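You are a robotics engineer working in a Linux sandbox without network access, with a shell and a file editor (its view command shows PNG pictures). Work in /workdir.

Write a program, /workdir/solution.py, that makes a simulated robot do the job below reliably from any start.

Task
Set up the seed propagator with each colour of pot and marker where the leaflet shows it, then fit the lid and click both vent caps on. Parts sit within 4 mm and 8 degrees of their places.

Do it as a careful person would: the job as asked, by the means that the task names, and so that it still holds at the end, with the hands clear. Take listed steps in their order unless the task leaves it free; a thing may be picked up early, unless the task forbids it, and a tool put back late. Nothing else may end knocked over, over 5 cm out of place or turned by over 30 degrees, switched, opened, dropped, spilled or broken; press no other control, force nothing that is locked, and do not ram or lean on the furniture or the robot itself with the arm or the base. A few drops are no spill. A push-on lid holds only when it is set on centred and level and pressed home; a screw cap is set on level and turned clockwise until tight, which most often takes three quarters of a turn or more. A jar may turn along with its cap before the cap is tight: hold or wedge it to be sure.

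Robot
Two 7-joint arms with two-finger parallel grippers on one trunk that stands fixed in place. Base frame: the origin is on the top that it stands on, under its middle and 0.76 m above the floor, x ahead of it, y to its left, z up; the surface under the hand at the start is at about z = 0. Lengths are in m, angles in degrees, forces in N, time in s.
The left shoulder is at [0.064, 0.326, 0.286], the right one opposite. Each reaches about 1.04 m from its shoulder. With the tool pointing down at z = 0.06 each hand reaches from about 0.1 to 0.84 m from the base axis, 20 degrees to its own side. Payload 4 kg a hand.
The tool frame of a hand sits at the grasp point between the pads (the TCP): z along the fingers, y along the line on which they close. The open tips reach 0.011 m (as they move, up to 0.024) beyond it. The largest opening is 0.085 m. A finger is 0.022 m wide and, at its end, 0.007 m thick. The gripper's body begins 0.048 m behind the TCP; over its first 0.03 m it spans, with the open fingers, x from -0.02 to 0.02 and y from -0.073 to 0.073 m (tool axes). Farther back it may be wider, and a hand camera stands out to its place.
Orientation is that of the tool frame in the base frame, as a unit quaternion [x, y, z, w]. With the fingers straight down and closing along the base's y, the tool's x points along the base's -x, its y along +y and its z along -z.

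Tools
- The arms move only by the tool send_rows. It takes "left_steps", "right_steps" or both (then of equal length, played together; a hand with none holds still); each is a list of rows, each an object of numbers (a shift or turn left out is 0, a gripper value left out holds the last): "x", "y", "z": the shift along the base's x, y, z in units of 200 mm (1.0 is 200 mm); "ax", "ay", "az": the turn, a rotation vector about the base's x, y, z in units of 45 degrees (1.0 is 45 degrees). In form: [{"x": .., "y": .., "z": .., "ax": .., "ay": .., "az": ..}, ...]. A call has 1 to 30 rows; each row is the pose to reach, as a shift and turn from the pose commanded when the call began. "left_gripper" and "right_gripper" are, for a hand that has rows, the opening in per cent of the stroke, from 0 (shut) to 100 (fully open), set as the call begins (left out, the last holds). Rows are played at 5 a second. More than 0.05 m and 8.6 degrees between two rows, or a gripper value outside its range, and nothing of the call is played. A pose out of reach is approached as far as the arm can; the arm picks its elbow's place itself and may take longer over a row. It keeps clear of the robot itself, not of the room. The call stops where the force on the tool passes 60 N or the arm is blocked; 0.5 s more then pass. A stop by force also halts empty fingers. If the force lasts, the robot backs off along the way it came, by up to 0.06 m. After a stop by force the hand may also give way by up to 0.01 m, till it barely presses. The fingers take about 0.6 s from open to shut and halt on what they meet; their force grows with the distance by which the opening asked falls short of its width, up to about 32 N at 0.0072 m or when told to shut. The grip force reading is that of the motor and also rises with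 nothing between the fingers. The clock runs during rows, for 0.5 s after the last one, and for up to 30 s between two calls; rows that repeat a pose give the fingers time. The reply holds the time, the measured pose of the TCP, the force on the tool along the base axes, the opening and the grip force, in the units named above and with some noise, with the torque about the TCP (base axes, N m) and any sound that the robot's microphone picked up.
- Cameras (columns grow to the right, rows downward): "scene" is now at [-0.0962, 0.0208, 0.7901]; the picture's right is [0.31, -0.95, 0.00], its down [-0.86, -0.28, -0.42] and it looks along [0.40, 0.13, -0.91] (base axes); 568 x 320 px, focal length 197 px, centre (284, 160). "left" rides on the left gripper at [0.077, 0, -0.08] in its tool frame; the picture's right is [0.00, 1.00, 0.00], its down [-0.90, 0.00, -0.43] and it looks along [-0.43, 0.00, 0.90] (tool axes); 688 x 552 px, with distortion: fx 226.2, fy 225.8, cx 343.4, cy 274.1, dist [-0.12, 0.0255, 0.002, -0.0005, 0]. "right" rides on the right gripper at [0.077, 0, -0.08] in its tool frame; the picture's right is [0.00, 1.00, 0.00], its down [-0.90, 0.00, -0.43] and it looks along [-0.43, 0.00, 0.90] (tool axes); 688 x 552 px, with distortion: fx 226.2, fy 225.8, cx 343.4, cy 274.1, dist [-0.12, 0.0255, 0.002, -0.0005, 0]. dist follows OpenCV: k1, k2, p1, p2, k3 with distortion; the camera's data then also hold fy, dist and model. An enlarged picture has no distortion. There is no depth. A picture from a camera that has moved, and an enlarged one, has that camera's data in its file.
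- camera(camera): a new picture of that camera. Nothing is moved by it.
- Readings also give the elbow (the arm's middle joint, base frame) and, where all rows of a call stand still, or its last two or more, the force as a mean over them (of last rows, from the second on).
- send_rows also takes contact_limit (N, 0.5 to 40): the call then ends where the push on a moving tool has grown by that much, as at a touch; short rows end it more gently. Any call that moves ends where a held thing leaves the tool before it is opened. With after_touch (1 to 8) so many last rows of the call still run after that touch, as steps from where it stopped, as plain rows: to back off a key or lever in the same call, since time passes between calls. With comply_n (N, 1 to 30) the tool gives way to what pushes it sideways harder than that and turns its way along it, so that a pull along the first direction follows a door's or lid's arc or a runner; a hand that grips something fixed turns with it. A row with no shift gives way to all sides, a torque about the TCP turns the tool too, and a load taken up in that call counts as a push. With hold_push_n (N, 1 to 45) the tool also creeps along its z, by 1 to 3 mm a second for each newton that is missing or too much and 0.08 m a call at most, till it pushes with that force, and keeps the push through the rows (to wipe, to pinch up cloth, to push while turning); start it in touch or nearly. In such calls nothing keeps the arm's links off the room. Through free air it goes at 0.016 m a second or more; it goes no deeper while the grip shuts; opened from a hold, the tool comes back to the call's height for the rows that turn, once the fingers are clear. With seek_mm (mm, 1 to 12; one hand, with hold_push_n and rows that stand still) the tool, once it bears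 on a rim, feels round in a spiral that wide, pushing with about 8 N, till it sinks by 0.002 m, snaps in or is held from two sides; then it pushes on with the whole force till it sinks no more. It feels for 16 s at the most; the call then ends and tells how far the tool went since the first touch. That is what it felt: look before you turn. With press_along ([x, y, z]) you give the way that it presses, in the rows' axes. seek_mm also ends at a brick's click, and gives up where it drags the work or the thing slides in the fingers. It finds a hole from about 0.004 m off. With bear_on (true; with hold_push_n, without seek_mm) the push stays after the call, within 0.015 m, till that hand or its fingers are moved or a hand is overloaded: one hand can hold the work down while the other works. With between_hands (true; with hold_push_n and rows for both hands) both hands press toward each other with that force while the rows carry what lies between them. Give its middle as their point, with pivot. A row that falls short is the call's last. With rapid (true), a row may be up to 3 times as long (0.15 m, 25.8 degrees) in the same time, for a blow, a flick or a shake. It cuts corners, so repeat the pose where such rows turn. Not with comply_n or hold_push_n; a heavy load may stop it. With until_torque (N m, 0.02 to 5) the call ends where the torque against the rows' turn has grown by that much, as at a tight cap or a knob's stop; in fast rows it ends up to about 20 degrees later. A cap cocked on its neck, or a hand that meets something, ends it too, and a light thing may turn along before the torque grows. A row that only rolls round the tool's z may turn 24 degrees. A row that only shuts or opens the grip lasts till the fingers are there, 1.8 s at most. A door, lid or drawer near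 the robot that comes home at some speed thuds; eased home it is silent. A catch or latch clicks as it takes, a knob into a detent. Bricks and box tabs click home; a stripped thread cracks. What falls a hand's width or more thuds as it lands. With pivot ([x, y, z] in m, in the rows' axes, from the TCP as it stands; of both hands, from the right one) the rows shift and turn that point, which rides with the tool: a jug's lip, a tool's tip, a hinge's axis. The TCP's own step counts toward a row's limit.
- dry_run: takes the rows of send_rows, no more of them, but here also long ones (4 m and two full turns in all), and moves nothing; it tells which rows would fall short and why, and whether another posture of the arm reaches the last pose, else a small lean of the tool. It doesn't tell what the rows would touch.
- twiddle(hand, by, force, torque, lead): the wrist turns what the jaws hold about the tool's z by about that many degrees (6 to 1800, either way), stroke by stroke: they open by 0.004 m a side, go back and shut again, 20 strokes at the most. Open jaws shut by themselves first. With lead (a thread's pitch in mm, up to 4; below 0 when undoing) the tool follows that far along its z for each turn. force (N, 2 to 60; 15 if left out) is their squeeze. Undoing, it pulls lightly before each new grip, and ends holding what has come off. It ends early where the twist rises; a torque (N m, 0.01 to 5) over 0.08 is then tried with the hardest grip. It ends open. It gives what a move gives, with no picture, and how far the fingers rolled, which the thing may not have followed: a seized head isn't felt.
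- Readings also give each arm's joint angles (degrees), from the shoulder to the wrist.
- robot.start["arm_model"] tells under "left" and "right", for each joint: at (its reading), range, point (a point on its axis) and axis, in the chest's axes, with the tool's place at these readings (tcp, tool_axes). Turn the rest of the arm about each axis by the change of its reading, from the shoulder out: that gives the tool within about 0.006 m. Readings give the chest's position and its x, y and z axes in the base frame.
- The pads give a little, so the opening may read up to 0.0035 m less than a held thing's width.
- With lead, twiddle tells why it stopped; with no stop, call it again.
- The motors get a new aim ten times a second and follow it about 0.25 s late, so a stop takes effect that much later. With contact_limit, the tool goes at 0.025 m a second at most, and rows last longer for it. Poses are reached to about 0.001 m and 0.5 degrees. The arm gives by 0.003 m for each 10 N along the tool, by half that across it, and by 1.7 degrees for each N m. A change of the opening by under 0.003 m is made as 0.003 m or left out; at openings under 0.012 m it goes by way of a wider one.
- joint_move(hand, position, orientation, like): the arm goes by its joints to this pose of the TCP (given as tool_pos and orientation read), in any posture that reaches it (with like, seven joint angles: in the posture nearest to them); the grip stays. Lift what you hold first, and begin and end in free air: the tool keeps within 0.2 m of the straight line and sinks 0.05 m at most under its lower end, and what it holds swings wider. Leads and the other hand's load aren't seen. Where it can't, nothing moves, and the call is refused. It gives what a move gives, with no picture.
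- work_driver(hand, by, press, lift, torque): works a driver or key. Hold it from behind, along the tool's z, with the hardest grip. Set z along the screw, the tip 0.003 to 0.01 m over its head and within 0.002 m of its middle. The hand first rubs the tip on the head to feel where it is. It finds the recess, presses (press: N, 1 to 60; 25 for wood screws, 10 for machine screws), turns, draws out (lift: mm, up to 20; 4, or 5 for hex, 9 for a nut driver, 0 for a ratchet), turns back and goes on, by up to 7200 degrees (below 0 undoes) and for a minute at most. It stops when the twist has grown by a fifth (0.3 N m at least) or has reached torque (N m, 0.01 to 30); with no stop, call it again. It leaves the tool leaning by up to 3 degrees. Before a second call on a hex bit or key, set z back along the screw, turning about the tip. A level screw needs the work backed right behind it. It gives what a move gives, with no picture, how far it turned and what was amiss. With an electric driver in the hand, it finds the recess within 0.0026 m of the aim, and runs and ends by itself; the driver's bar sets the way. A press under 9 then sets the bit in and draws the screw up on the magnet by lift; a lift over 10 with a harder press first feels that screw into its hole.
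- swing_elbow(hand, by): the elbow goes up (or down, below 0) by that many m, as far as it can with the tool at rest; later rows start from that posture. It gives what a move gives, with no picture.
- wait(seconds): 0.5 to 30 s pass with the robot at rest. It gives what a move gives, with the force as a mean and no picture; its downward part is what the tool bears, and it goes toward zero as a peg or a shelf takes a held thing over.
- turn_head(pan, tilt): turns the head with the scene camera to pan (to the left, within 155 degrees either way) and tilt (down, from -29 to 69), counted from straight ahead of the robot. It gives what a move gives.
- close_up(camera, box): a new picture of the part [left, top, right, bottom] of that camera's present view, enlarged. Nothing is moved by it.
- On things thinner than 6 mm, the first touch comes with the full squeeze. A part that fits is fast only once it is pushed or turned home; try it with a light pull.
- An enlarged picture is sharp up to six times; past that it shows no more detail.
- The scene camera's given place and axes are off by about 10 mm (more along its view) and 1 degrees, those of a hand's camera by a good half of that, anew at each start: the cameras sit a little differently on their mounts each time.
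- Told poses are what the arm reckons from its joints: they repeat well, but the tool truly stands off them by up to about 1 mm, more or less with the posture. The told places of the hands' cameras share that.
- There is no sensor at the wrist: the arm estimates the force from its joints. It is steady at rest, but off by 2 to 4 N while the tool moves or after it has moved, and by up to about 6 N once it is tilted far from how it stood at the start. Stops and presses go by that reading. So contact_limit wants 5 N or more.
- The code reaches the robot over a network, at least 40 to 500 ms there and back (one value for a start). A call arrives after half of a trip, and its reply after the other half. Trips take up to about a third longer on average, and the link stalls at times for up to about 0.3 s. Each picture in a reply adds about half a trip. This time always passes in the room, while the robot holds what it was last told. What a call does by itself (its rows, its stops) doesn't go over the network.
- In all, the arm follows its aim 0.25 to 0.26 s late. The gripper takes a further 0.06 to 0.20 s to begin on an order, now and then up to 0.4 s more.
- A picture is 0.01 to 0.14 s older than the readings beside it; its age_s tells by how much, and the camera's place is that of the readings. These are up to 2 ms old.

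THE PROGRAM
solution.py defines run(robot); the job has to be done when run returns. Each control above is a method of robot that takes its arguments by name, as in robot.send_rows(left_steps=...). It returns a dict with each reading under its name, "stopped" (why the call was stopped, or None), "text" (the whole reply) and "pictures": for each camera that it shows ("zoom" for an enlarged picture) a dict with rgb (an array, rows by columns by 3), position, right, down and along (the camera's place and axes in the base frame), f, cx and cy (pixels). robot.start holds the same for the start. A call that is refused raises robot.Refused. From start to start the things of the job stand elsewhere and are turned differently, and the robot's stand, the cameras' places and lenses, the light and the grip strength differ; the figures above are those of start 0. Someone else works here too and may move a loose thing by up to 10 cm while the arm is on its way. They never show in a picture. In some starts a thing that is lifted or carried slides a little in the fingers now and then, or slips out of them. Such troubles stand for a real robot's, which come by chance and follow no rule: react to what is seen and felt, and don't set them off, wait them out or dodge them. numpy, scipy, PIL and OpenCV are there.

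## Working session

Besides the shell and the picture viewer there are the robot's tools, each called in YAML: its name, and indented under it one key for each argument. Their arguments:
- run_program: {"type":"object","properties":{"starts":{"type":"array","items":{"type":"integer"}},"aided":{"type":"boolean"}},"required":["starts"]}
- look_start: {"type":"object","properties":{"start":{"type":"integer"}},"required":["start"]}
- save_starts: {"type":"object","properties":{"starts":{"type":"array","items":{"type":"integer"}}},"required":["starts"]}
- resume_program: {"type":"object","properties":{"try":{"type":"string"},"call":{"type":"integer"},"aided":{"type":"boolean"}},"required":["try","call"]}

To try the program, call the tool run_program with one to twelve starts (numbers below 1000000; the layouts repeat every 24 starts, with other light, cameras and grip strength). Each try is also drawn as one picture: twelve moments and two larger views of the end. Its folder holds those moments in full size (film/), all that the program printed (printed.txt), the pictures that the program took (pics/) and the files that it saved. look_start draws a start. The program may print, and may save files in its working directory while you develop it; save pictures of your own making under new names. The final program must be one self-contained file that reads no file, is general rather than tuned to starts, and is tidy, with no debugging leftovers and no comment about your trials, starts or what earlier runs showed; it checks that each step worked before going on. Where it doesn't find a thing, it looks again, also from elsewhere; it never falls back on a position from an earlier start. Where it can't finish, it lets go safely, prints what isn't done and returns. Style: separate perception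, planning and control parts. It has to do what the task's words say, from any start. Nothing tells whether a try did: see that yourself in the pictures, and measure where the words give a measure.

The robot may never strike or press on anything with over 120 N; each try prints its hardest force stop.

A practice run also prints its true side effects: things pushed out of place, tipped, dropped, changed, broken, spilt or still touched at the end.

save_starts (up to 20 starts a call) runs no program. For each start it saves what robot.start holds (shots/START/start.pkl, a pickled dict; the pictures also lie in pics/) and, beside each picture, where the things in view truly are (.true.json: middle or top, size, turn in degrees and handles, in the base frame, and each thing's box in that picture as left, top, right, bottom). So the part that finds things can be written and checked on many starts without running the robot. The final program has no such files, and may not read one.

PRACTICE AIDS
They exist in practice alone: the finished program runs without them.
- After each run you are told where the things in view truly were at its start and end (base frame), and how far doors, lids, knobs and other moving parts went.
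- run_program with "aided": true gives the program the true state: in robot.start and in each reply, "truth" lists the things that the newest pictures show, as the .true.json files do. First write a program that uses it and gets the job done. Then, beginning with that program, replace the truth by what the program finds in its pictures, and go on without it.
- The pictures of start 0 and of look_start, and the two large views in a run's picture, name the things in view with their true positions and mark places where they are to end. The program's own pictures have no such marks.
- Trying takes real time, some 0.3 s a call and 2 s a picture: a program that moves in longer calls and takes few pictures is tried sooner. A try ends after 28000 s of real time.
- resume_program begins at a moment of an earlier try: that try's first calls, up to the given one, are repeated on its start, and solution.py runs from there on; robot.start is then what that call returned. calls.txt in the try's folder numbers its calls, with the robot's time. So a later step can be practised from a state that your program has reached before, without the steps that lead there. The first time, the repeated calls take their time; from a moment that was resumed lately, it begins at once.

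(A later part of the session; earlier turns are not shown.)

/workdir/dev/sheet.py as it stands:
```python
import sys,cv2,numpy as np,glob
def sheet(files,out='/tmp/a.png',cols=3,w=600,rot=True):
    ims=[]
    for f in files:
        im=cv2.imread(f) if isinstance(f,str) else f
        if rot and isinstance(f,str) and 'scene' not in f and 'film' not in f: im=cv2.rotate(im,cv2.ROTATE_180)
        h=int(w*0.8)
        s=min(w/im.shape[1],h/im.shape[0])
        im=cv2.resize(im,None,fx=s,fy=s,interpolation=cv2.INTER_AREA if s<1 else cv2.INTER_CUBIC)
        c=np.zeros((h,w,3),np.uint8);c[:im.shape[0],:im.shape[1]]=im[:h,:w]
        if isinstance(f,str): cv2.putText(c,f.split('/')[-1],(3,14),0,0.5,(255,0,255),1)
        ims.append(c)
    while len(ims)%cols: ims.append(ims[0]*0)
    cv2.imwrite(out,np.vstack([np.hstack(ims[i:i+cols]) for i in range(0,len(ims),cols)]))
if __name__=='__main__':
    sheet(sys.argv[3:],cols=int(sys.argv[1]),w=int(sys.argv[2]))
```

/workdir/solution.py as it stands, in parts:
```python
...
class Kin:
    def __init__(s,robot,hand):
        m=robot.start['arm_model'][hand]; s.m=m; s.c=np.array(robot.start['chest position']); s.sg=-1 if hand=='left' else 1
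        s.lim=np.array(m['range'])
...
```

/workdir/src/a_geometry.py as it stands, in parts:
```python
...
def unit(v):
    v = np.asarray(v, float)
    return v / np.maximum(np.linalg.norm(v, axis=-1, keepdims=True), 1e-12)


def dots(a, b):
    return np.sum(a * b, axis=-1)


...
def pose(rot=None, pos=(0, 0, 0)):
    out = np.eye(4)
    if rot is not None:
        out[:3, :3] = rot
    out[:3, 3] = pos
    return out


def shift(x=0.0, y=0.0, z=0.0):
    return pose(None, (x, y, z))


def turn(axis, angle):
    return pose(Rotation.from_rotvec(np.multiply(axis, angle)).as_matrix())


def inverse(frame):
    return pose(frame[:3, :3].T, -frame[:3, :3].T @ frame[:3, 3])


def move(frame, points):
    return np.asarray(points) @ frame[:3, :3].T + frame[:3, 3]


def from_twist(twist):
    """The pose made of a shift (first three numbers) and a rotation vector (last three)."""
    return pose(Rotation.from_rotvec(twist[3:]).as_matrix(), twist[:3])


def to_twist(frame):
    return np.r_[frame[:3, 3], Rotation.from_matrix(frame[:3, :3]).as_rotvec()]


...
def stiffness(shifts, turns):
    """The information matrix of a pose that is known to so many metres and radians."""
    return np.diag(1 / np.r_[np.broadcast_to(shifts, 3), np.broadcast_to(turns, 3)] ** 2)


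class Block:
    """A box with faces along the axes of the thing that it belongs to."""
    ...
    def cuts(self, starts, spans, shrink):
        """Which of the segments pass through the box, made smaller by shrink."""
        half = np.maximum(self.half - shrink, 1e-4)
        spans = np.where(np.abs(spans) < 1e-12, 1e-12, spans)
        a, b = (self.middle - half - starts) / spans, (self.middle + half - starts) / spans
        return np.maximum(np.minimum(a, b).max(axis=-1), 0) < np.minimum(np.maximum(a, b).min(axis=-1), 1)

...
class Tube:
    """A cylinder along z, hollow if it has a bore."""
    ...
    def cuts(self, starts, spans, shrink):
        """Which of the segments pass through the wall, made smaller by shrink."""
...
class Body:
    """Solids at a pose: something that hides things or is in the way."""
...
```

View /tmp/a.png

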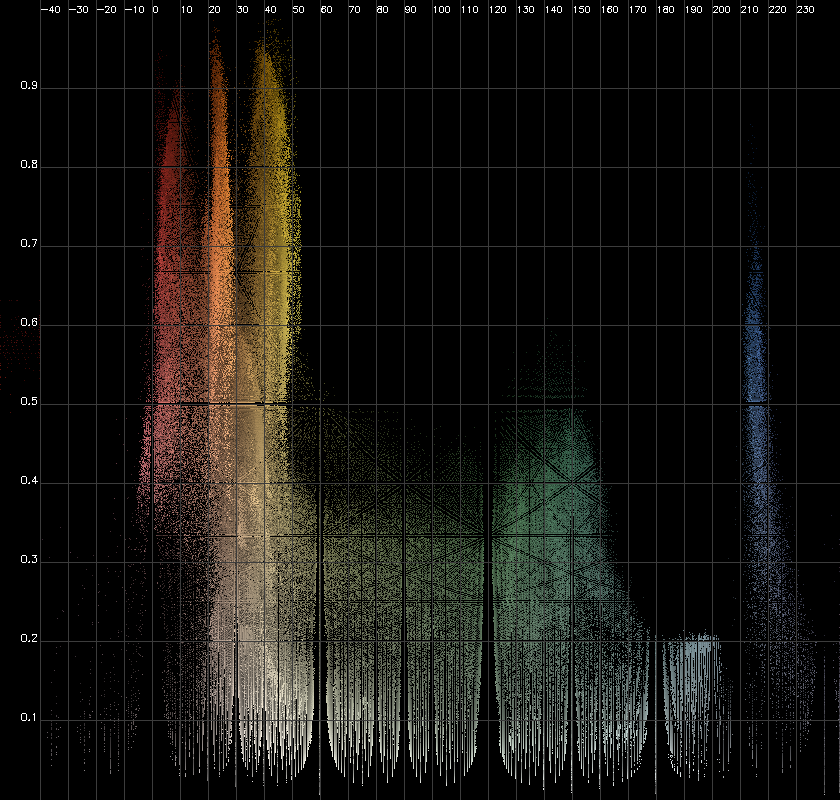

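```bash
cd /workdir; cat > src/b_shapes.py <<'E'


# ======================================================================================
# Models of the things
# ======================================================================================

DARK = 0.3      # brightness of soil and print, as a share of the plastic's
STEP = 2 * MM   # spacing of the points along an edge


def edge(points, along, first, second, convex=True, bare=False):
    """Points on an edge between two faces, each (normal, way into the face, width, tone).

    A bare edge stands against another colour even where its own thing lies behind it.
    """
    count = len(points)
    fields = dict(point=points, along=np.broadcast_to(along, (count, 3)),
                  convex=np.full(count, convex), bare=np.full(count, bare))
    for index, key in enumerate(("normal", "inward", "width", "tone")):
        size = (count, 3) if index < 2 else (count,)
        fields[key] = np.stack([np.broadcast_to(face[index], size) for face in (first, second)], axis=1)
    return fields


def sweep(profile, stations, tones=None, bare=()):
    """The edges made by a profile of (outward, up) points that runs with the solid on its left."""
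    profile = np.asarray(profile, float)
    runs = np.diff(profile, axis=0)
    tones = tones or [1.0] * len(runs)
    edges = []
    for index in range(1, len(runs)):
        origins, outward = stations(profile[index, 0])
        faces = []
        for side, sign in ((index - 1, -1), (index, 1)):
            out, up = unit(runs[side])
            faces.append((up * outward - out * Z, sign * (out * outward + up * Z), np.hypot(*runs[side]), tones[side]))
        convex = runs[index - 1, 0] * runs[index, 1] > runs[index - 1, 1] * runs[index, 0]
        edges.append(edge(origins + profile[index, 1] * Z, np.cross(Z, outward), *faces, convex, index in bare))
    return edges


def circle(at=(0.0, 0.0), step=STEP):
    def stations(radius):
        angles = np.linspace(0, 2 * np.pi, max(12, int(2 * np.pi * radius / step)), endpoint=False)
        outward = np.c_[np.cos(angles), np.sin(angles), 0 * angles]
        return radius * outward + (at[0], at[1], 0), outward
    return stations


def rectangle(half_x, half_y, at=(0.0, 0.0), step=3 * STEP, corner=7 * MM):
    def stations(offset):
        origins, outward = [], []
        for way, far, wide in ((X, half_x, half_y), (-X, half_x, half_y), (Y, half_y, half_x), (-Y, half_y, half_x)):
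            spots = np.linspace(corner - wide, wide - corner, max(2, int(2 * wide / step)))
            origins.append((far + offset) * way + spots[:, None] * np.cross(Z, way) + (at[0], at[1], 0))
            outward.append(np.tile(way, (len(spots), 1)))
        return np.concatenate(origins), np.concatenate(outward)
    return stations


def plate(outline, half, step=STEP, corner=0.7 * MM):
    """The edges of a plate that is 2 * half thick along y, with an anticlockwise outline in x and z."""
    corners = np.array([(x, 0, z) for x, z in outline])
    runs = np.roll(corners, -1, axis=0) - corners
    lengths, ways = np.linalg.norm(runs, axis=1), unit(runs)
    normals = np.cross(Y, ways)
    edges = []
    for index, start in enumerate(corners):
        spots = np.linspace(corner, lengths[index] - corner, max(2, int(lengths[index] / step)))[:, None]
        for side in (Y, -Y):
            edges.append(edge(start + spots * ways[index] + half * side, ways[index],
                              (side, -normals[index], 0.01, 1.0), (normals[index], -side, 2 * half, 1.0)))
        spots = np.linspace(corner - half, half - corner, max(4, int(2 * half / step)))[:, None]
        edges.append(edge(start + spots * Y, Y, (normals[index - 1], -ways[index - 1], lengths[index - 1], 1.0),
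                          (normals[index], ways[index], lengths[index], 1.0), ways[index] @ normals[index - 1] < 0))
    return edges


class Shape:
    """What a kind of thing looks like and how much room it takes.

    solids are its coloured parts, hull is all of it, cones are round walls as (radius, z, radius, z),
    discs are dark faces as (radius, z), and rests are the poses in which it can lie on a level top.
    """

    def __init__(self, edges, solids, hull=None, cones=(), discs=(), rests=()):
        self.edges = {key: np.concatenate([part[key] for part in edges]) for key in edges[0]}
        self.solids, self.hull, self.cones, self.discs, self.rests = solids, hull or solids, cones, discs, rests
        self.corners = np.concatenate([solid.corners() for solid in self.hull])
        self.middle = (self.corners.min(axis=0) + self.corners.max(axis=0)) / 2
        self.reach = np.linalg.norm(self.corners - self.middle, axis=1).max()
E
cat > src/d_vision.py <<'E'


# ======================================================================================
# Perception: pictures, and fitting models to them
# ======================================================================================

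def ramp(values, zero, one):
    return np.clip((values - zero) / (one - zero), 0, 1)


def band(values, *limits):
    return ramp(values, limits[0], limits[1]) * ramp(values, limits[3], limits[2])


def likeness(colour, hue, sat, value):
    """How much each pixel looks like the named colour, from 0 to 1. Values are shares of the bench's."""
    lit = ramp(value, 0.06, 0.14)
    if colour == "red":
        return band(hue, -30, -20, 11, 17) * ramp(sat, 0.25, 0.38) * lit
    if colour == "orange":
        return band(hue, 13, 18, 28, 33) * ramp(sat + 0.25 * np.clip(value - 0.8, 0, 0.6), 0.62, 0.74) * lit
    if colour == "yellow":
        return band(hue, 31, 37, 58, 68) * ramp(sat + 0.02 * np.clip(hue - 40, -5, 8), 0.62, 0.76) * lit
    if colour == "green":
        return band(hue, 75, 105, 170, 185) * ramp(sat, 0.13, 0.24) * lit
    if colour == "blue":
        return band(hue, 195, 205, 235, 255) * ramp(sat, 0.22, 0.36) * lit
    if colour == "white":
        return ramp(sat, 0.33, 0.2) * ramp(value, 0.45, 0.62)
    if colour == "soil":
        return ramp(sat, 0.36, 0.24) * ramp(value, 0.72, 0.55)
    if colour == "board":
        return band(hue, 8, 14, 29, 33) * band(sat, 0.15, 0.22, 0.62, 0.7) * ramp(value, 1.05, 0.85)
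    return band(hue, 12, 20, 46, 54) * ramp(sat, 0.2, 0.3) * lit


class Picture:
    """A picture without distortion, with the pose of its camera and what stood in its view."""

    def __init__(self, data, hand=None, mount=None, screens=()):
        self.hand, self.screens = hand, list(screens)
        self.told = pose(Rotation.from_matrix(np.array([data["right"], data["down"], data["along"]]).T).as_matrix(),
                         data["position"])
        self.frame = self.told if mount is None else self.told @ mount
        self.focal, self.centre = data["f"], np.array([data["cx"], data["cy"]])
        rgb = np.ascontiguousarray(data["rgb"][:, :, :3])
        self.inside = np.ones(rgb.shape[:2], bool)
        if data.get("dist") is not None:
            rgb = self._straighten(rgb, data)
        self.size = np.array(rgb.shape[1::-1])
        self.rgb = cv2.GaussianBlur(rgb.astype(np.float32) / 255, (0, 0), 0.7)
        self._likeness = {}

    def _straighten(self, rgb, data):
        lens = np.array([[self.focal, 0, data["cx"]], [0, data.get("fy", self.focal), data["cy"]], [0, 0, 1]])
        border = np.array([56, 40])
        self.centre = self.centre + border
        ideal = np.array([[self.focal, 0, self.centre[0]], [0, self.focal, self.centre[1]], [0, 0, 1]])
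        size = tuple(int(n) for n in rgb.shape[1::-1] + 2 * border)
        cols, rows = cv2.initUndistortRectifyMap(lens, np.asarray(data["dist"], float), None, ideal, size, cv2.CV_32FC1)
        self.inside = (cols > 1) & (cols < rgb.shape[1] - 2) & (rows > 1) & (rows < rgb.shape[0] - 2)
        return cv2.remap(rgb, cols, rows, cv2.INTER_CUBIC, borderMode=cv2.BORDER_REPLICATE)

    @property
    def eye(self):
        return self.frame[:3, 3]

    def colour(self, name):
        if name not in self._likeness:
            hue, sat, value = cv2.split(cv2.cvtColor(self.rgb, cv2.COLOR_RGB2HSV))
            hue = (hue + 60) % 360 - 60
            wood = (hue > 20) & (hue < 45) & (sat > 0.28) & (sat < 0.62)
            level = np.percentile(value[wood], 70) if wood.mean() > 0.03 else 0.6
            self._likeness[name] = likeness(name, hue, sat, value / level).astype(np.float32)
        return self._likeness[name]

    def project(self, points):
        local = move(inverse(self.frame), points)
        return self.focal * local[..., :2] / np.maximum(local[..., 2:], 1e-4) + self.centre

    def onto(self, pixels, height):
        """Where the rays through these pixels meet a level plane."""
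        flat = (np.asarray(pixels, float) - self.centre) / self.focal
        rays = np.concatenate([flat, np.ones_like(flat[..., :1])], axis=-1) @ self.frame[:3, :3].T
        return self.eye + rays * ((height - self.eye[2]) / np.minimum(rays[..., 2:], -0.02))

    def shows(self, points, screens=(), border=3):
        """Which of these points are in the picture and not hidden."""
        pixels = self.project(points)
        seen = np.all((pixels > border) & (pixels < self.size - 1 - border), axis=-1)
        seen[seen] = self.inside[pixels[seen, 1].astype(int), pixels[seen, 0].astype(int)]
        for body in self.screens + list(screens):
            if seen.any():
                seen[seen] = ~body.cuts(points[seen], self.eye, shrink=-0.8 * MM)
        return seen

    def sample(self, image, pixels):
        pixels = np.asarray(pixels, np.float32)
        return cv2.remap(image, pixels[..., 0], pixels[..., 1], cv2.INTER_LINEAR, borderMode=cv2.BORDER_REPLICATE)


def cone_outline(cone, eye):
    """Points, directions and inward ways of the two lines along which a round wall turns out of sight."""
    low_radius, low, high_radius, high = cone
    flare = (high_radius - low_radius) / (high - low)
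    cosine = (low_radius + flare * (eye[2] - low)) / max(np.hypot(eye[0], eye[1]), 1e-6)
    if abs(cosine) >= 0.95:
        return
    heights = np.linspace(low + MM, high - MM, max(2, int((high - low) / STEP)))[:, None]
    for sign in (-1, 1):
        angle = np.arctan2(eye[1], eye[0]) + sign * np.arccos(cosine)
        outward = np.array([np.cos(angle), np.sin(angle), 0])
        points = (low_radius + flare * (heights - low)) * outward + heights * Z
        yield points, np.tile(unit(Z + flare * outward), (len(points), 1)), np.tile(-outward, (len(points), 1))


def contour(shape, frame, picture, screens):
    """The edge points that the picture should show.

    Returns the points, their directions, the way to their coloured or brighter side, and whether each is an
    outline (the thing against something else) rather than a crease (one of its faces against a darker one).
    """
    edges, eye = shape.edges, move(inverse(frame), picture.eye)
    distance = np.linalg.norm(eye - edges["point"], axis=1)
    facing = dots(edges["normal"], unit(eye - edges["point"])[:, None])
    bright = edges["tone"] * (0.55 + 0.45 * np.clip(1.2 * edges["normal"] @ frame[2, :3], -0.5, 1))
    breadth = edges["width"] * facing * picture.focal / distance[:, None]
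    crease = (breadth.min(axis=1) > 2) & (bright.min(axis=1) < 0.8 * bright.max(axis=1))
    outline = edges["convex"] & (facing.min(axis=1) < 0) & (facing.max(axis=1) > 0)
    side = np.where(crease, bright.argmax(axis=1), facing.argmax(axis=1))
    keep = crease | outline
    parts = [(edges["point"][keep], edges["along"][keep], edges["inward"][keep, side[keep]],
              outline[keep], edges["bare"][keep])]
    for cone in shape.cones:
        for points, along, inward in cone_outline(cone, eye):
            parts.append((points, along, inward, np.ones(len(points), bool), np.zeros(len(points), bool)))
    points, along, inward, outline, bare = (np.concatenate(column) for column in zip(*parts))
    own = Body("own", np.eye(4), shape.solids)
    keep = ~own.cuts(points, eye, shrink=0.3 * MM)
    keep &= ~outline | bare | ~own.cuts(points, points + 0.2 * unit(points - eye), shrink=0.3 * MM)
    keep[keep] = picture.shows(move(frame, points[keep]), screens)
    return points[keep], along[keep], inward[keep], outline[keep]


def match(outlined, colour, frame, picture, reach):
    """Looks across each edge point for the picture's edge, as far as reach.

    Returns how each point's pixel moves with a twist of the thing, how far off the edge was found (pixels),
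    how clear it was (0 to 1), and the size of a pixel at the thing.
    """
    points, along, inward, outline = outlined
    pixels = picture.project(move(frame, points))
    ahead = unit(picture.project(move(frame, points + 1e-4 * along)) - pixels)
    across = np.c_[ahead[:, 1], -ahead[:, 0]]
    across *= np.where(dots(across, picture.project(move(frame, points + 1e-4 * inward)) - pixels) > 0, -1, 1)[:, None]
    to_camera = inverse(picture.frame) @ frame
    local = move(to_camera, points)
    pixel = np.median(np.abs(local[:, 2])) / picture.focal
    span = np.clip(reach / pixel, 2.0, 45.0)
    steps = np.arange(-int(span) - 4, int(span) + 5)
    lines = pixels[:, None] + steps[:, None] * across[:, None]
    rgb = np.mean([picture.sample(picture.rgb, lines + side * ahead[:, None]) for side in (-1, 0, 1)], axis=0)
    own = picture.sample(picture.colour(colour), lines)
    change = (rgb[:, 3:-1] - rgb[:, 1:-3]) / (rgb[:, 2:-2].mean(axis=2, keepdims=True) + 0.1)
    slope = np.where(outline[:, None], np.linalg.norm(change, axis=2) / 1.7, np.maximum(-change.mean(axis=2), 0))
    before = np.maximum(own[:, :-4], own[:, 1:-3])
    gate = np.where(outline[:, None], np.clip(1.5 * (before - own[:, 4:]), 0, 1), 0.3 + 0.7 * before)
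    peak = (slope[:, 1:-1] >= slope[:, :-2]) & (slope[:, 1:-1] > slope[:, 2:])
    clear = np.tanh(slope / 0.08)[:, 1:-1] * gate[:, 1:-1] * peak
    steps = steps[3:-3]
    best = np.argmax(clear * (0.3 + slope[:, 1:-1]) * np.exp(-(steps / span) ** 2), axis=1)
    rows = np.arange(len(best))
    left, top, right = (slope[rows, best + index] for index in range(3))
    offset = steps[best] + np.clip(0.5 * (left - right) / np.minimum(left - 2 * top + right, -1e-6), -0.5, 0.5)
    pull = np.c_[across, -dots(across, local[:, :2]) / local[:, 2]] * picture.focal / local[:, 2:] @ to_camera[:3, :3]
    return np.c_[pull, np.cross(points, pull)], offset, clear[rows, best], pixel


class Fit:
    """A thing's pose as found in pictures: quality is the share of its edges that were seen where they belong."""

    def __init__(self, frame, quality=0.0, count=0, information=None):
        self.frame, self.quality, self.count = frame, quality, count
        self.information = np.zeros((6, 6)) if information is None else information


LOOSE = stiffness(0.03, 0.6)


def fit(shape, colour, frame, pictures, screens=(), prior=LOOSE, reach=6 * MM, expected=None):
    """Moves a model from the given pose until its edges lie on those of the pictures.

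    prior tells how firmly the pose is held to the expected one (by default the given one).
    """
    expected = frame if expected is None else expected
    reaches = [reach * 0.6 ** index for index in range(8) if reach * 0.6 ** index > 0.9 * MM] + [0.8 * MM] * 2
    for index, reach in enumerate(reaches):
        if index % 2 == 0:
            outlines = [(picture, contour(shape, frame, picture, screens)) for picture in pictures]
        found = [match(outlined, colour, frame, picture, reach) for picture, outlined in outlines if len(outlined[0]) > 5]
        if not found:
            return Fit(frame)
        pull, offset, clear = (np.concatenate([part[column] for part in found]) for column in range(3))
        pixel = np.concatenate([np.full(len(part[1]), part[3]) for part in found])
        trust = clear * np.concatenate([np.full(len(part[1]), min(1.0, 60 / len(part[1]))) for part in found])
        spread = np.maximum(0.4 * reach / pixel, 0.7)
        drift, twist = to_twist(inverse(expected) @ frame), np.zeros(6)
        for _ in range(4):
            weight = trust / (1 + ((offset - pull @ twist) / spread) ** 2) ** 2 / spread ** 2
            information = pull.T @ (weight[:, None] * pull)
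            twist = np.linalg.solve(information + prior, pull.T @ (weight * offset) - prior @ drift)
        frame = frame @ from_twist(twist)
    good = (clear > 0.3) & (np.abs(offset - pull @ twist) < np.maximum(0.45 * MM / pixel, 1.0))
    return Fit(frame, good.mean(), len(good), information)
E
cat > dev/build.py <<'E'
import glob,sys
parts=[open(f).read() for f in sorted(glob.glob('/workdir/src/*.py'))]
code=''.join(parts)
open('/workdir/dev/sol.py','w').write(code)
if len(sys.argv)>1:
    extra=''.join('\n'+open(f).read() for f in sys.argv[1:] if f!='final')
    open('/workdir/solution.py','w').write(code+extra)
E
cat > dev/viz.py <<'E'
import cv2,numpy as np
import sol
def overlay(pic,items,scale=1,screens=()):
    im=(pic.rgb[:,:,::-1]*255).astype(np.uint8).copy()
    im=cv2.resize(im,None,fx=scale,fy=scale,interpolation=cv2.INTER_CUBIC)
    for shape,frame in items:
        P,_,_,o=sol.contour(shape,frame,pic,screens)
        for (u,v),k in zip(pic.project(sol.move(frame,P)),o):
            cv2.circle(im,(int(((u+.5)*scale-.5)*16),int(((v+.5)*scale-.5)*16)),12,(255,0,255) if k else (255,255,0),-1,cv2.LINE_AA,4)
    return cv2.rotate(im,cv2.ROTATE_180) if pic.hand!='scene' else im
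E
cat > dev/measure_base.py <<'E'
import pickle,sys,numpy as np
from sol import *
from viz import overlay
from sheet import sheet
np.set_printoptions(precision=2,suppress=True,linewidth=200)
o=pickle.load(open('/workdir/runs/007_start0/out.pkl','rb'))
def base(d):
    d={k:v*MM for k,v in d.items()};g=type('g',(),d)
    rings=[(sx*g.rx,y) for sx in(-1,1) for y in(g.ry1,g.ry2)];slots=[(sx*g.rx,y) for sx in(-1,1) for y in(g.sy1,g.sy2)]
    e=[];s=[Block((-g.hx,-g.hy,0),(g.hx,g.hy,g.fl))]
    for at in rings:
        e+=sweep([(g.ro+.005,g.fl),(g.ro,g.fl),(g.ro,.034),(g.ri+g.ch,.034),(g.ri,.034-g.ch),(g.ri,g.fl),(g.ri-.005,g.fl)],circle(at,2*STEP))
        s.append(Tube(g.ro,g.fl,.034-g.ch,g.ri,at));s.append(Tube(g.ro,g.fl,.034,g.ri+g.ch,at))
    for at in slots:
        e+=sweep([(.005,g.fl),(0,g.fl),(0,g.sz),(-.002,g.sz)],rectangle(g.sx,g.sy,at,STEP,MM))
        s.append(Block((at[0]-g.sx,at[1]-g.sy,g.fl),(at[0]+g.sx,at[1]+g.sy,g.sz)))
    e+=sweep([(-.01,0),(0,0),(0,g.rz),(-g.rw+g.rc,g.rz),(-g.rw,g.rz-g.rc),(-g.rw,g.fl),(-g.rw-.005,g.fl)],rectangle(g.hx,g.hy))
    for k in(-1,1):
        s.append(Block((k*g.hx,-g.hy,0),(k*(g.hx-g.rw+.001),g.hy,g.rz)));s.append(Block((-g.hx,k*g.hy,0),(g.hx,k*(g.hy-g.rw+.001),g.rz)))
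    return Shape(e,s)
D=dict(rx=42.5,ry1=71,ry2=-33,sy1=23.5,sy2=-78.5,hx=99,hy=122,fl=14,ro=28.3,ri=24,ch=1.8,sz=30,sx=10,sy=5,rz=24,rw=5,rc=2)
if __name__=='__main__':
    pics=[Picture(o[i][2],'left') for i in range(8)]
    T0=shift(0.284,0.05,0)@turn(Z,-93*DEG)
    sh=base(D);ims=[]
    for p in pics:
        f=fit(sh,'green',T0,[p],reach=10*MM)
        print(to_twist(inverse(T0)@f.frame)/np.r_[[MM]*3,[DEG]*3],round(f.quality,2),f.count)
        ims.append(overlay(p,[(sh,f.frame)],1.4))
    sheet([ims[i] for i in(0,2,4,6)],'/tmp/a.png',2,950)
E
python3 dev/build.py; cd dev; python3 measure_base.py
```

```text
[-0.78 -2.86 -1.36 -0.06 -0.07  0.05] 0.72 730
[-0.72 -3.49 -0.73  0.01 -0.29  0.13] 0.79 732
[-4.02  0.35 -0.62 -0.43 -0.32  0.22] 0.72 753
[ 2.88 -0.07 -0.74 -0.11  0.39  0.13] 0.73 732
[ 0.25 -0.41 -2.24  0.15  0.47  0.07] 0.6 767
[-0.37  3.62 -0.21 -0.29  0.28  0.16] 0.8 710
[-0.24  3.81 -0.73 -0.41  0.23  0.1 ] 0.79 697
[-1.56  0.09 -2.79 -0.35 -0.38  0.04] 0.61 807
```

View /tmp/a.png

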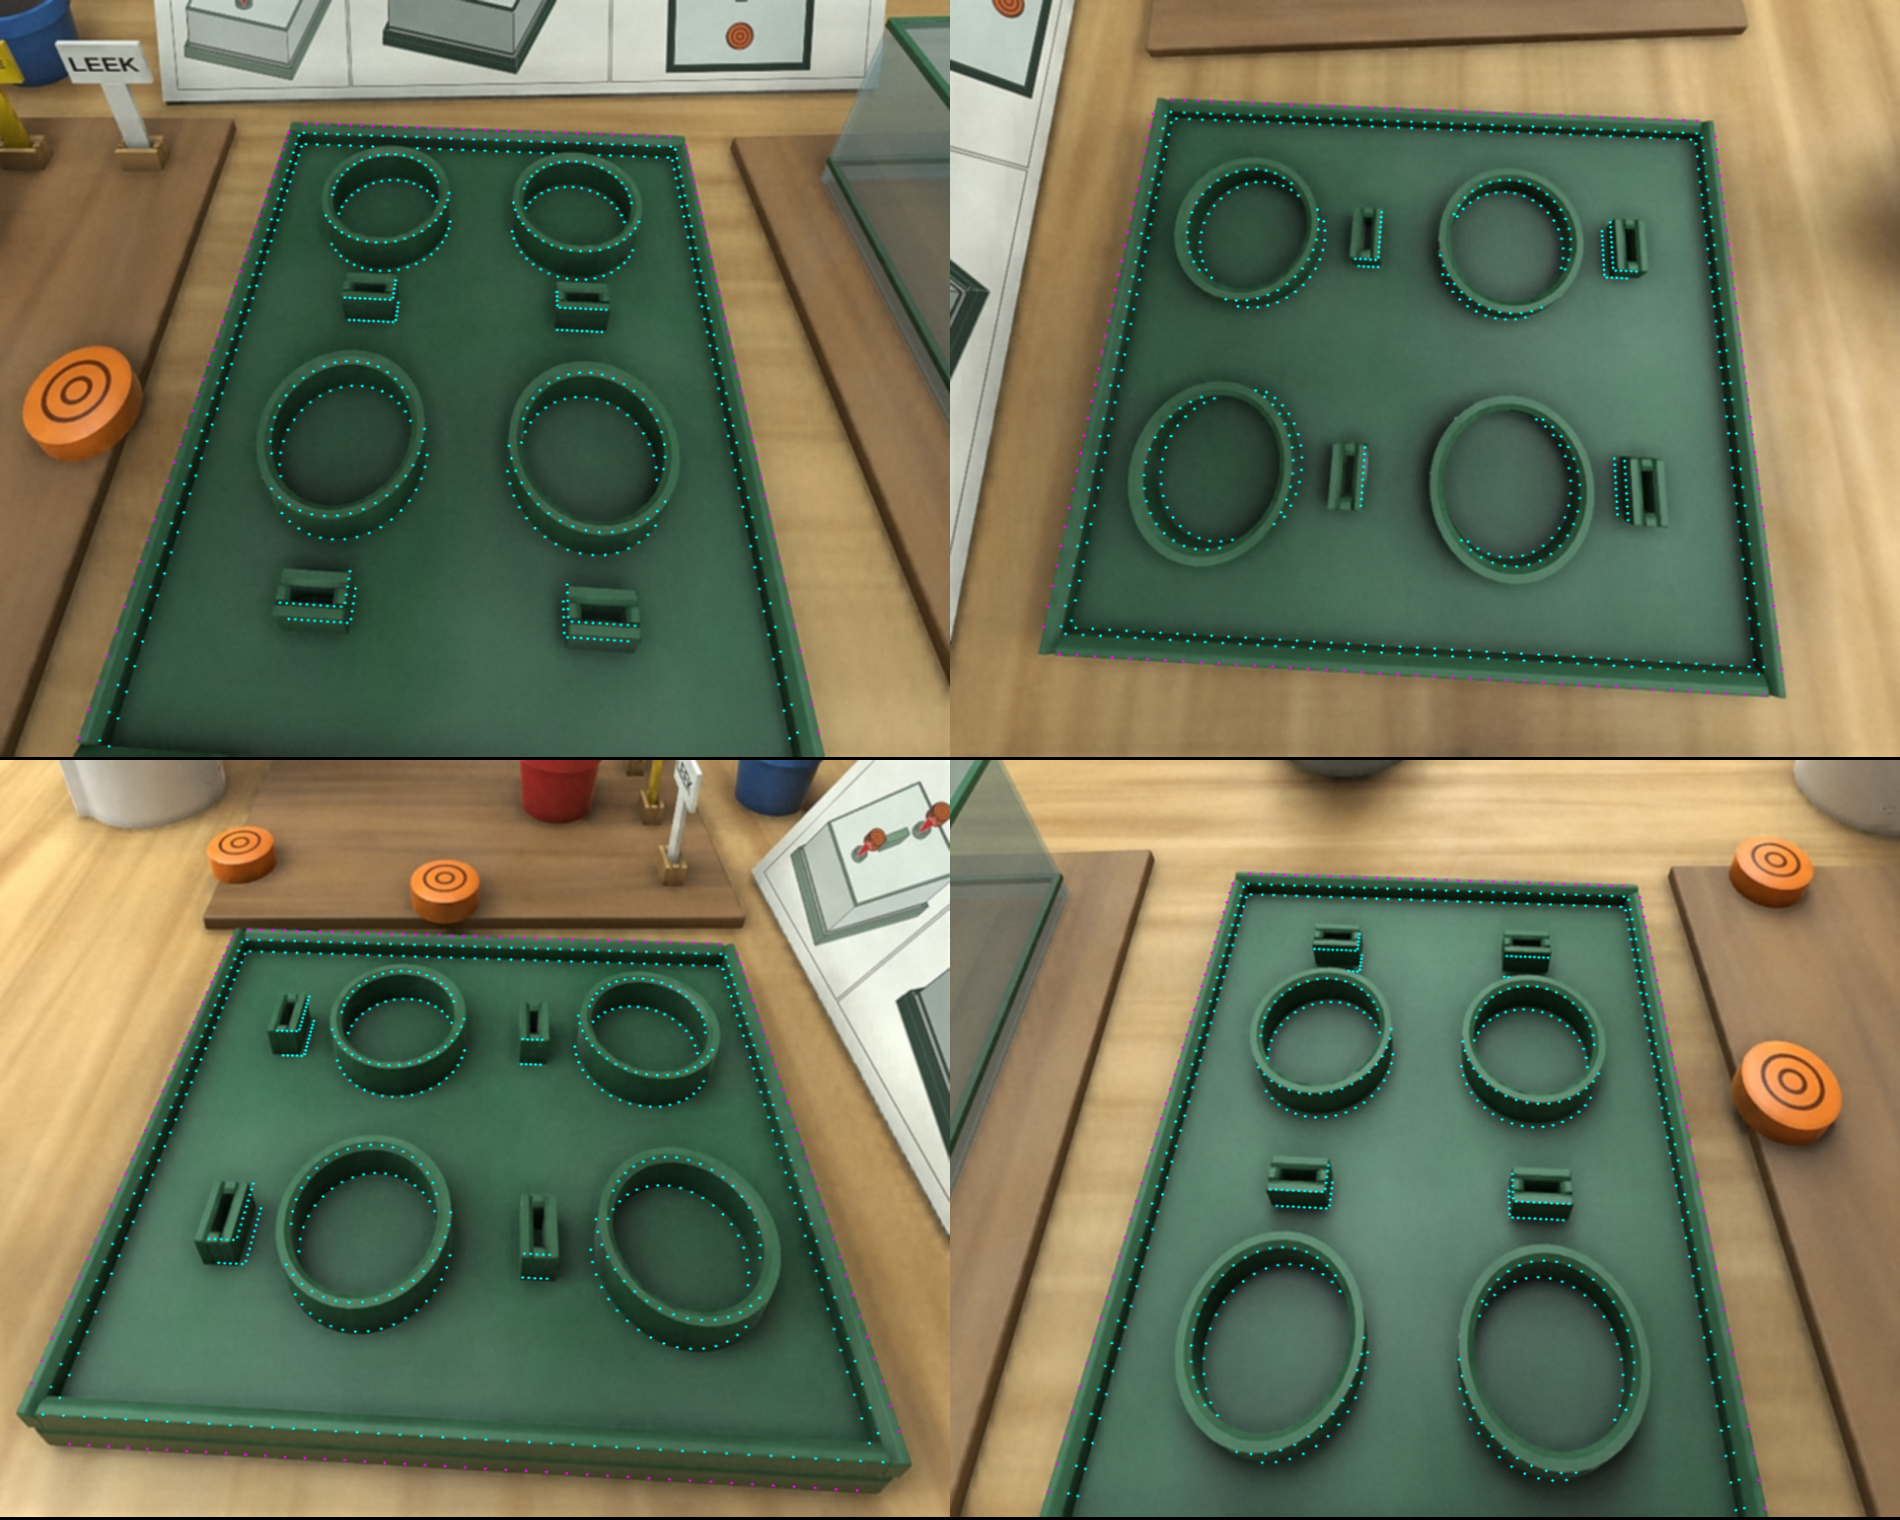

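```bash
cd /workdir
cat > dev/bundle.py <<'E'
import numpy as np
from sol import *
def adj(T):
    R,p=T[:3,:3],T[:3,3];K=np.array([[0,-p[2],p[1]],[p[2],0,-p[0]],[-p[1],p[0],0]])
    A=np.zeros((6,6));A[:3,:3]=R;A[3:,3:]=R;A[:3,3:]=K@R;return A
def bundle(build,D,colour,T,pics,mount,Tprior,fixed=(),mount_sig=(6*MM,1*DEG),reaches=(3,2,1.5,1,1,.8,.8,.8),dsig=2.0,kin=(0.4*MM,0.06*DEG),screens=()):
    D=dict(D);keys=[k for k in D if k not in fixed];D0=dict(D);T0=T.copy();M0=mount.copy()
    nv=len(pics);E=[np.eye(4) for _ in pics];nk=len(keys);N=nk+12+6*nv
    for reach in reaches:
        sh=build(D);shp=[build({**D,k:D[k]+1e-6}) for k in keys]
        Js=[];rs=[];ws=[];q=[]
        for i,p in enumerate(pics):
            p.frame=p.told@mount@E[i]
            c=contour(sh,T,p,screens)
            if len(c[0])<6: continue
            pull,off,clear,px=match(c,colour,T,p,reach*MM)
            J=np.zeros((len(off),N))
            for j,s2 in enumerate(shp):
                c2=contour(s2,T,p,screens)
                if len(c2[0])==len(c[0]): J[:,j]=dots(pull[:,:3],(c2[0]-c[0])/1e-6)
            J[:,nk:nk+6]=pull
            A=-pull@adj(inverse(T)@p.frame)
            J[:,nk+6:nk+12]=A;J[:,nk+12+6*i:nk+18+6*i]=A
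            Js.append(J);rs.append(off);ws.append(np.c_[clear,np.full(len(off),max(0.7,0.4*reach*MM/px))]);q.append(((clear>.3)&(np.abs(off)<max(1,.45*MM/px))).mean())
        J=np.vstack(Js);r=np.concatenate(rs);w=np.vstack(ws)
        Pr=np.zeros((N,N));x0=np.zeros(N)
        Pr[:nk,:nk]=np.eye(nk)/dsig**2;x0[:nk]=[D[k]-D0[k] for k in keys]
        Pr[nk:nk+6,nk:nk+6]=Tprior;x0[nk:nk+6]=to_twist(inverse(T0)@T)
        Pr[nk+6:nk+12,nk+6:nk+12]=stiffness(*mount_sig);x0[nk+6:nk+12]=to_twist(inverse(M0)@mount)
        for i in range(nv):
            s=slice(nk+12+6*i,nk+18+6*i);Pr[s,s]=stiffness(*kin);x0[s]=to_twist(E[i])
        x=np.zeros(N)
        for _ in range(4):
            W=w[:,0]/(1+((r-J@x)/w[:,1])**2)**2/w[:,1]**2*0.3
            H=J.T@(W[:,None]*J)+Pr;x=np.linalg.solve(H,J.T@(W*r)-Pr@x0)
        for j,k in enumerate(keys): D[k]+=x[j]
        T=T@from_twist(x[nk:nk+6]);mount=mount@from_twist(x[nk+6:nk+12])
        for i in range(nv): E[i]=E[i]@from_twist(x[nk+12+6*i:nk+18+6*i])
    sd=np.sqrt(np.diag(np.linalg.inv(H)));U=np.r_[[MM]*3,[DEG]*3]
    print(' '.join(f'{k}={D[k]:.2f}({sd[j]:.2f})' for j,k in enumerate(keys)))
    print('pose',to_twist(inverse(T0)@T)/U,'mount',to_twist(mount)/U,'q',np.round(q,2))
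    print('view errs rms',np.sqrt(np.mean([(to_twist(e)/U)**2 for e in E],axis=0)))
    return D,T,mount
E
cat > dev/m2.py <<'E'
from measure_base import *
from bundle import bundle
pics=[Picture(o[i][2],'left') for i in range(13)]
T0=shift(0.284,0.05,0)@turn(Z,-93*DEG)
D['fl']=16
pr=stiffness([.5*MM,.5*MM,.1*MM],[.01*DEG,.01*DEG,.3*DEG])
D,T,M=bundle(base,D,'green',T0,pics[:8],np.eye(4),pr,reaches=(6,4,3,2,1.5,1,1))
D,T,M=bundle(base,D,'green',T,pics,M,pr,reaches=(1.5,1,1,.8,.8))
pickle.dump((D,T,M),open('/tmp/base.pkl','wb'))
sh=base(D)
sheet([overlay(pics[i],[(sh,T)],1.4) for i in(7,8,9,11)],'/tmp/a.png',2,800)
E
cd dev; time python3 m2.py
```

```text
rx=42.99(0.38) ry1=72.32(0.64) ry2=-33.14(0.30) sy1=20.76(0.20) sy2=-77.25(0.69) hx=99.18(0.88) hy=121.63(1.08) fl=16.90(0.20) ro=28.59(0.26) ri=23.82(0.21) ch=1.95(0.17) sz=31.85(0.22) sx=10.27(0.13) sy=2.16(0.07) rz=27.09(0.17) rw=5.19(0.07) rc=2.76(0.14)
pose [-0.43 -0.15  0.   -0.    0.    0.14] mount [-1.57  4.54 -1.17  0.03  0.18  0.12] q [0.96 0.98 0.96 0.99 0.91 0.97 0.88 0.93]
view errs rms [0.06 0.11 0.09 0.03 0.01 0.02]
rx=43.78(0.16) ry1=73.64(0.27) ry2=-33.73(0.13) sy1=21.13(0.11) sy2=-78.66(0.29) hx=101.00(0.36) hy=123.87(0.44) fl=16.50(0.13) ro=29.10(0.11) ri=24.27(0.09) ch=1.99(0.13) sz=31.87(0.17) sx=10.46(0.09) sy=2.20(0.06) rz=26.95(0.14) rw=5.26(0.05) rc=2.87(0.13)
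pose [-0.09 -0.04 -0.   -0.    0.    0.07] mount [-1.77  6.53 -6.31  0.03  0.23  0.07] q [0.96 0.98 0.96 0.99 0.91 0.96 0.87 0.93 0.85 0.92 0.96 0.98 0.89]
view errs rms [0.08 0.11 0.1  0.02 0.01 0.01]
real	0m13.928s
user	0m14.945s
sys	0m0.341s
```

View /tmp/a.png

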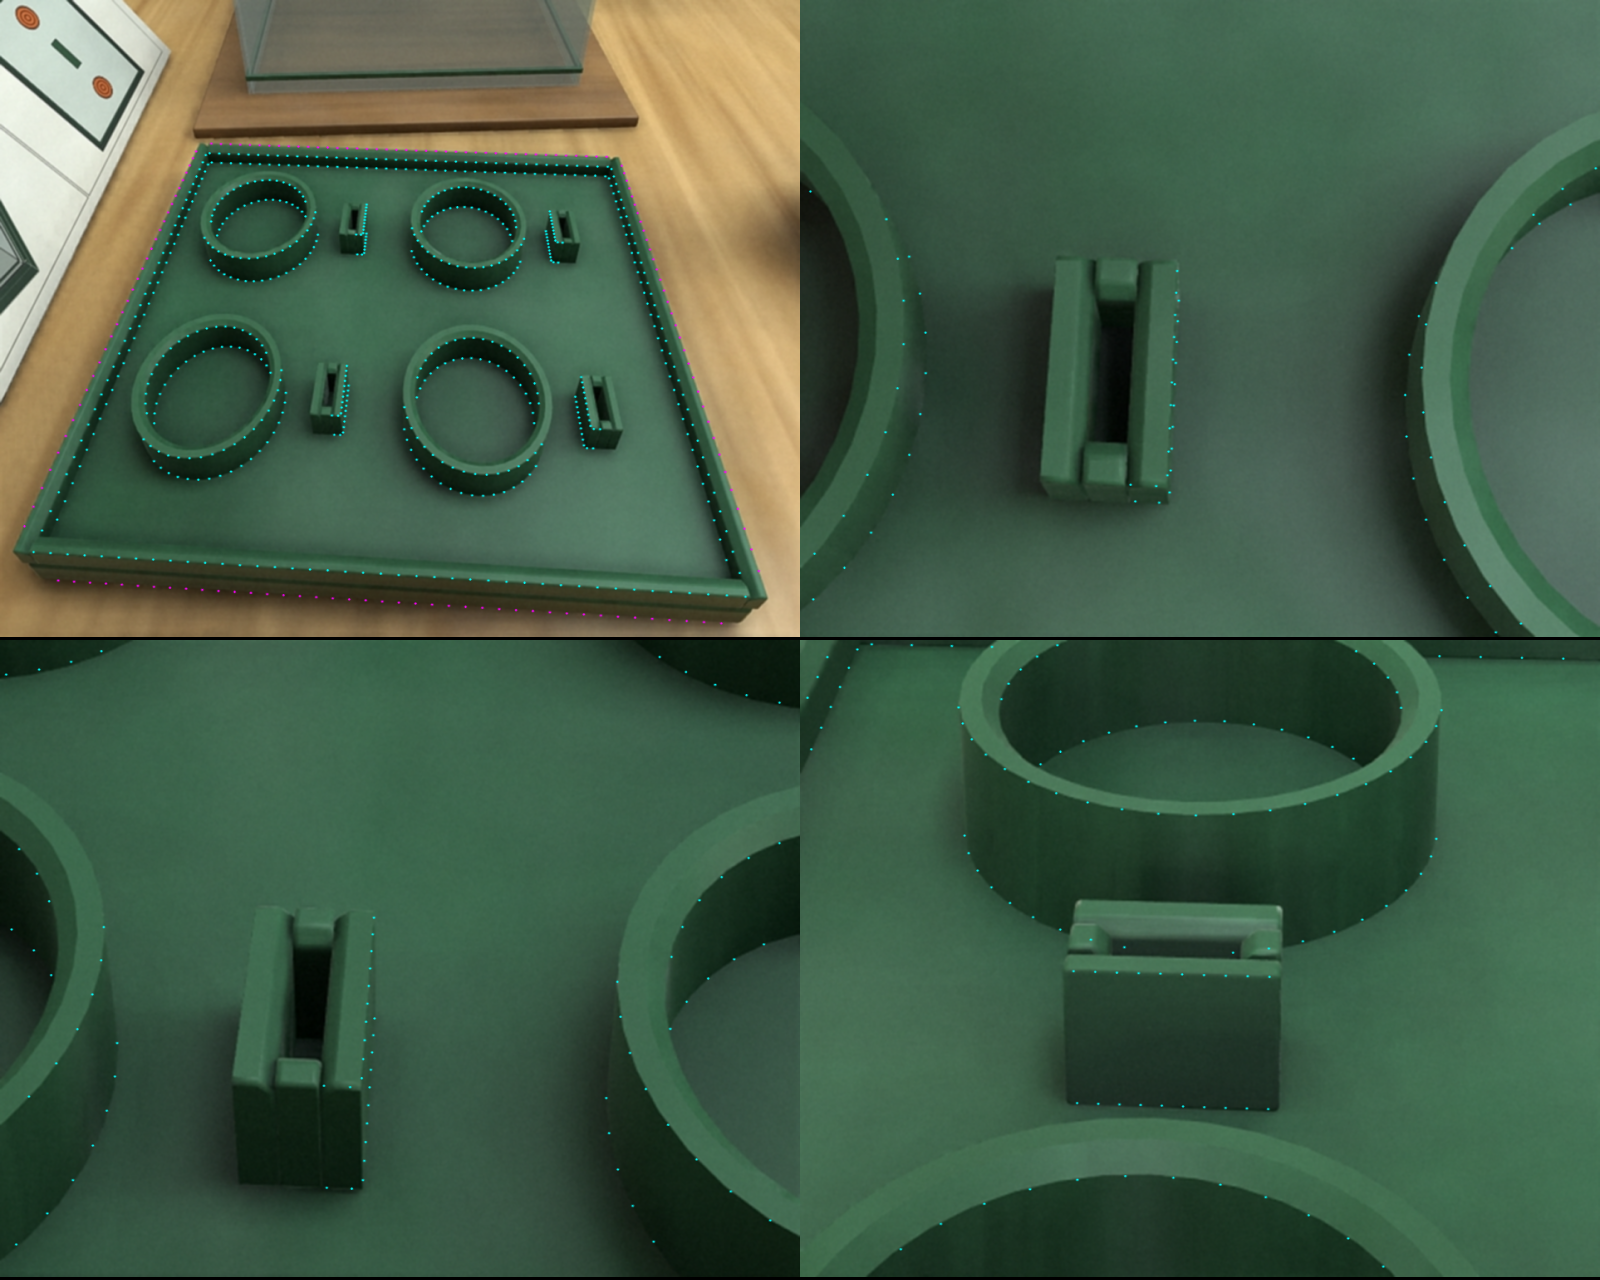

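```bash
cd /workdir/dev; cat > m3.py <<'E'
from measure_base import *
from bundle import bundle
pics=[Picture(x[2],'left') for x in o]
D,T,M=pickle.load(open('/tmp/base.pkl','rb'))
pr=stiffness([.5*MM,.5*MM,.1*MM],[.01*DEG,.01*DEG,.3*DEG])
D.update(sy1=24.7,sy2=-83,sy=5.9,rx=44,ry1=74,ry2=-34)
D,T,M=bundle(base,D,'green',T,pics[:13],M,pr,reaches=(1.5,1,1,.8,.8,.8),fixed=('rx',))
pickle.dump((D,T,M),open('/tmp/base2.pkl','wb'))
def G(d): return type('g',(),{k:v*MM for k,v in d.items()})
def pot(d):
    g=G(d);mid=(g.r0+g.r1)/2
    e=sweep([(0,0),(g.r0,0),(g.r1,g.zc),(g.rc,g.zc),(g.rc,.054),(g.ri,.054),(g.ri-.0003,g.zs),(0,g.zs)],circle(),[1,1,1,1,1,1,DARK],bare=(5,))
    s=[Tube(g.r0,0,g.zc/2),Tube(mid,g.zc/2,g.zc),Tube(g.rc,g.zc,.054,g.ri)]
    return Shape(e,s,cones=[(g.r0,0,g.r1,g.zc),(g.rc,g.zc,g.rc,.054)])
def cap(d):
    g=G(d)
    e=sweep([(0,0),(g.r,0),(g.r,g.zw),(g.a2+.002,g.h),(g.a2,g.h),(g.a1,g.h),(g.b2,g.h),(g.b1,g.h),(0,g.h)],circle(step=1.5*MM),[1,1,1,1,DARK,1,DARK,1])
    return Shape(e,[Tube(g.r,0,g.zw)],cones=[(g.r,0,g.r,g.zw)])
def marker(d):
    g=G(d)
    e=plate([(-g.s,0),(g.s,0),(g.s,g.z),(g.w,g.z),(g.w,.08),(-g.w,.08),(-g.w,g.z),(-g.s,g.z)],g.t)
    return Shape(e,[Block((-g.s,-g.t,0),(g.s,g.t,.06)),Block((-g.w,-g.t,g.z),(g.w,g.t,.08))])
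def lid(d):
    g=G(d)
    e=sweep([(-.003,g.z0),(0,g.z0),(0,g.z1),(-g.fw,g.z1),(-g.fw,g.z1-.001),(0-g.fw+.001,g.z1-.001)],rectangle(g.hx,g.hy));s=[]
    for k in(-1,1):
        s.append(Block((k*g.hx,-g.hy,g.z0),(k*(g.hx-g.fw),g.hy,g.z1)));s.append(Block((-g.hx,k*g.hy,g.z0),(g.hx,k*(g.hy-g.fw),g.z1)))
        e+=sweep([(g.ni,g.zt),(g.no,g.zt),(g.no,g.zn-g.c),(g.no-g.c,g.zn),(g.ni,g.zn),(g.ni,g.zt),(g.no,g.zt)],circle((0,k*g.ny)))
        s.append(Tube(g.no,g.zt,g.zn-g.c,g.ni,(0,k*g.ny)));s.append(Tube(g.no-g.c,g.zt,g.zn,g.ni,(0,k*g.ny)))
    e+=sweep([(-.005,g.zt),(0,g.zt),(0,g.zh),(-.007,g.zh)],rectangle(g.gx,g.gy,step=STEP,corner=2.5*MM));s.append(Block((-g.gx,-g.gy,g.zt),(g.gx,g.gy,g.zh)))
    return Shape(e,s)
tight=(.05*MM,.005*DEG);ims=[]
pr=stiffness([2*MM,2*MM,.1*MM],[.05*DEG,.05*DEG,1*DEG])
d,t,_=bundle(pot,dict(r0=22,r1=25.5,zc=42,rc=28,ri=24.5,zs=48),'red',shift(.34,.297,.01),pics[13:16],M,pr,mount_sig=tight);ims.append(overlay(pics[13],[(pot(d),t)]))
d,t,_=bundle(cap,dict(r=19,zw=14,h=16,a2=12.1,a1=10.5,b2=5.6,b1=4),'orange',shift(.269,.199,.01),pics[19:22],M,pr,mount_sig=tight,reaches=(1.5,1,1,.8,.8));ims.append(overlay(pics[19],[(cap(d),t)]))
hold=[Body('h',shift(.4,.222,.01),[Block((-.006,-.011,0),(.006,.011,.014))])]
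d,t,_=bundle(marker,dict(s=6,z=58,w=19,t=1.5),'white',shift(.4,.222,.01)@turn(Z,-90*DEG),pics[16:19],M,stiffness([2*MM,2*MM,.1*MM],2*DEG),mount_sig=tight,screens=hold);ims+=[overlay(pics[i],[(marker(d),t)]) for i in(16,18)]
d,t,_=bundle(lid,dict(z0=99,z1=102,fw=3.5,hx=94,hy=117,ni=10.5,no=14.5,zt=101,zn=112,c=1.5,ny=73,gx=8,gy=26,zh=127),'green',shift(.276,-.226,.01)@turn(Z,-88*DEG),pics[22:],M,pr,mount_sig=tight,reaches=(5,4,3,2,1.5,1,1,.8,.8));ims+=[overlay(pics[i],[(lid(d),t)]) for i in(22,23)]
sheet(ims,'/tmp/a.png',3,640)
E
time python3 m3.py
```

```text
ry1=74.01(0.06) ry2=-33.91(0.05) sy1=25.06(0.07) sy2=-82.90(0.07) hx=101.51(0.06) hy=124.50(0.08) fl=16.41(0.11) ro=29.25(0.04) ri=24.39(0.04) ch=2.02(0.13) sz=31.78(0.15) sx=10.54(0.05) sy=6.03(0.05) rz=26.91(0.14) rw=5.29(0.05) rc=2.88(0.13)
pose [ 0.06 -0.03 -0.   -0.    0.    0.01] mount [-1.76  7.02 -7.73  0.03  0.23  0.07] q [0.98 0.98 0.96 0.99 0.92 0.96 0.91 0.93 0.84 0.92 0.98 1.   0.9 ]
view errs rms [0.09 0.09 0.09 0.02 0.01 0.01]
r0=22.82(0.16) r1=26.22(0.33) zc=41.97(0.46) rc=28.02(0.05) ri=24.41(0.06) zs=50.00(0.29)
pose [-0.22  0.24  0.02  0.01  0.01  0.  ] mount [-1.76  7.02 -7.73  0.03  0.23  0.07] q [0.73 0.94 0.93]
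view errs rms [0.07 0.21 0.04 0.03 0.01 0.  ]
r=19.02(0.05) zw=14.59(0.18) h=16.38(0.16) a2=12.13(0.06) a1=10.40(0.07) b2=5.52(0.09) b1=3.86(0.10)
pose [-0.16  0.08  0.01  0.01  0.    0.  ] mount [-1.76  7.02 -7.74  0.03  0.23  0.07] q [0.99 0.9  0.95]
view errs rms [0.09 0.15 0.06 0.02 0.01 0.  ]
s=5.91(0.17) z=58.00(2.00) w=18.93(0.12) t=1.56(0.05)
pose [ 0.03 -0.33  0.01 -0.06  0.03  0.06] mount [-1.76  7.02 -7.73  0.03  0.23  0.07] q [1.  1.  0.7]
view errs rms [0.13 0.11 0.02 0.01 0.01 0.  ]
z0=97.56(0.33) z1=101.12(0.32) fw=3.55(0.06) hx=95.15(0.11) hy=118.13(0.13) ni=10.41(0.03) no=14.92(0.03) zt=101.46(0.33) zn=112.04(0.32) c=1.47(0.10) ny=74.93(0.08) gx=7.77(0.04) gy=25.56(0.07) zh=125.74(0.31)
pose [-0.67 -0.15 -0.01 -0.04  0.01  0.25] mount [-1.76  7.03 -7.73  0.03  0.23  0.07] q [0.91 0.79 0.94 0.88 0.97 0.96 0.97 0.96 0.89 0.86]
view errs rms [0.1  0.09 0.15 0.01 0.01 0.01]
real	0m13.166s
user	0m15.170s
sys	0m0.361s
```

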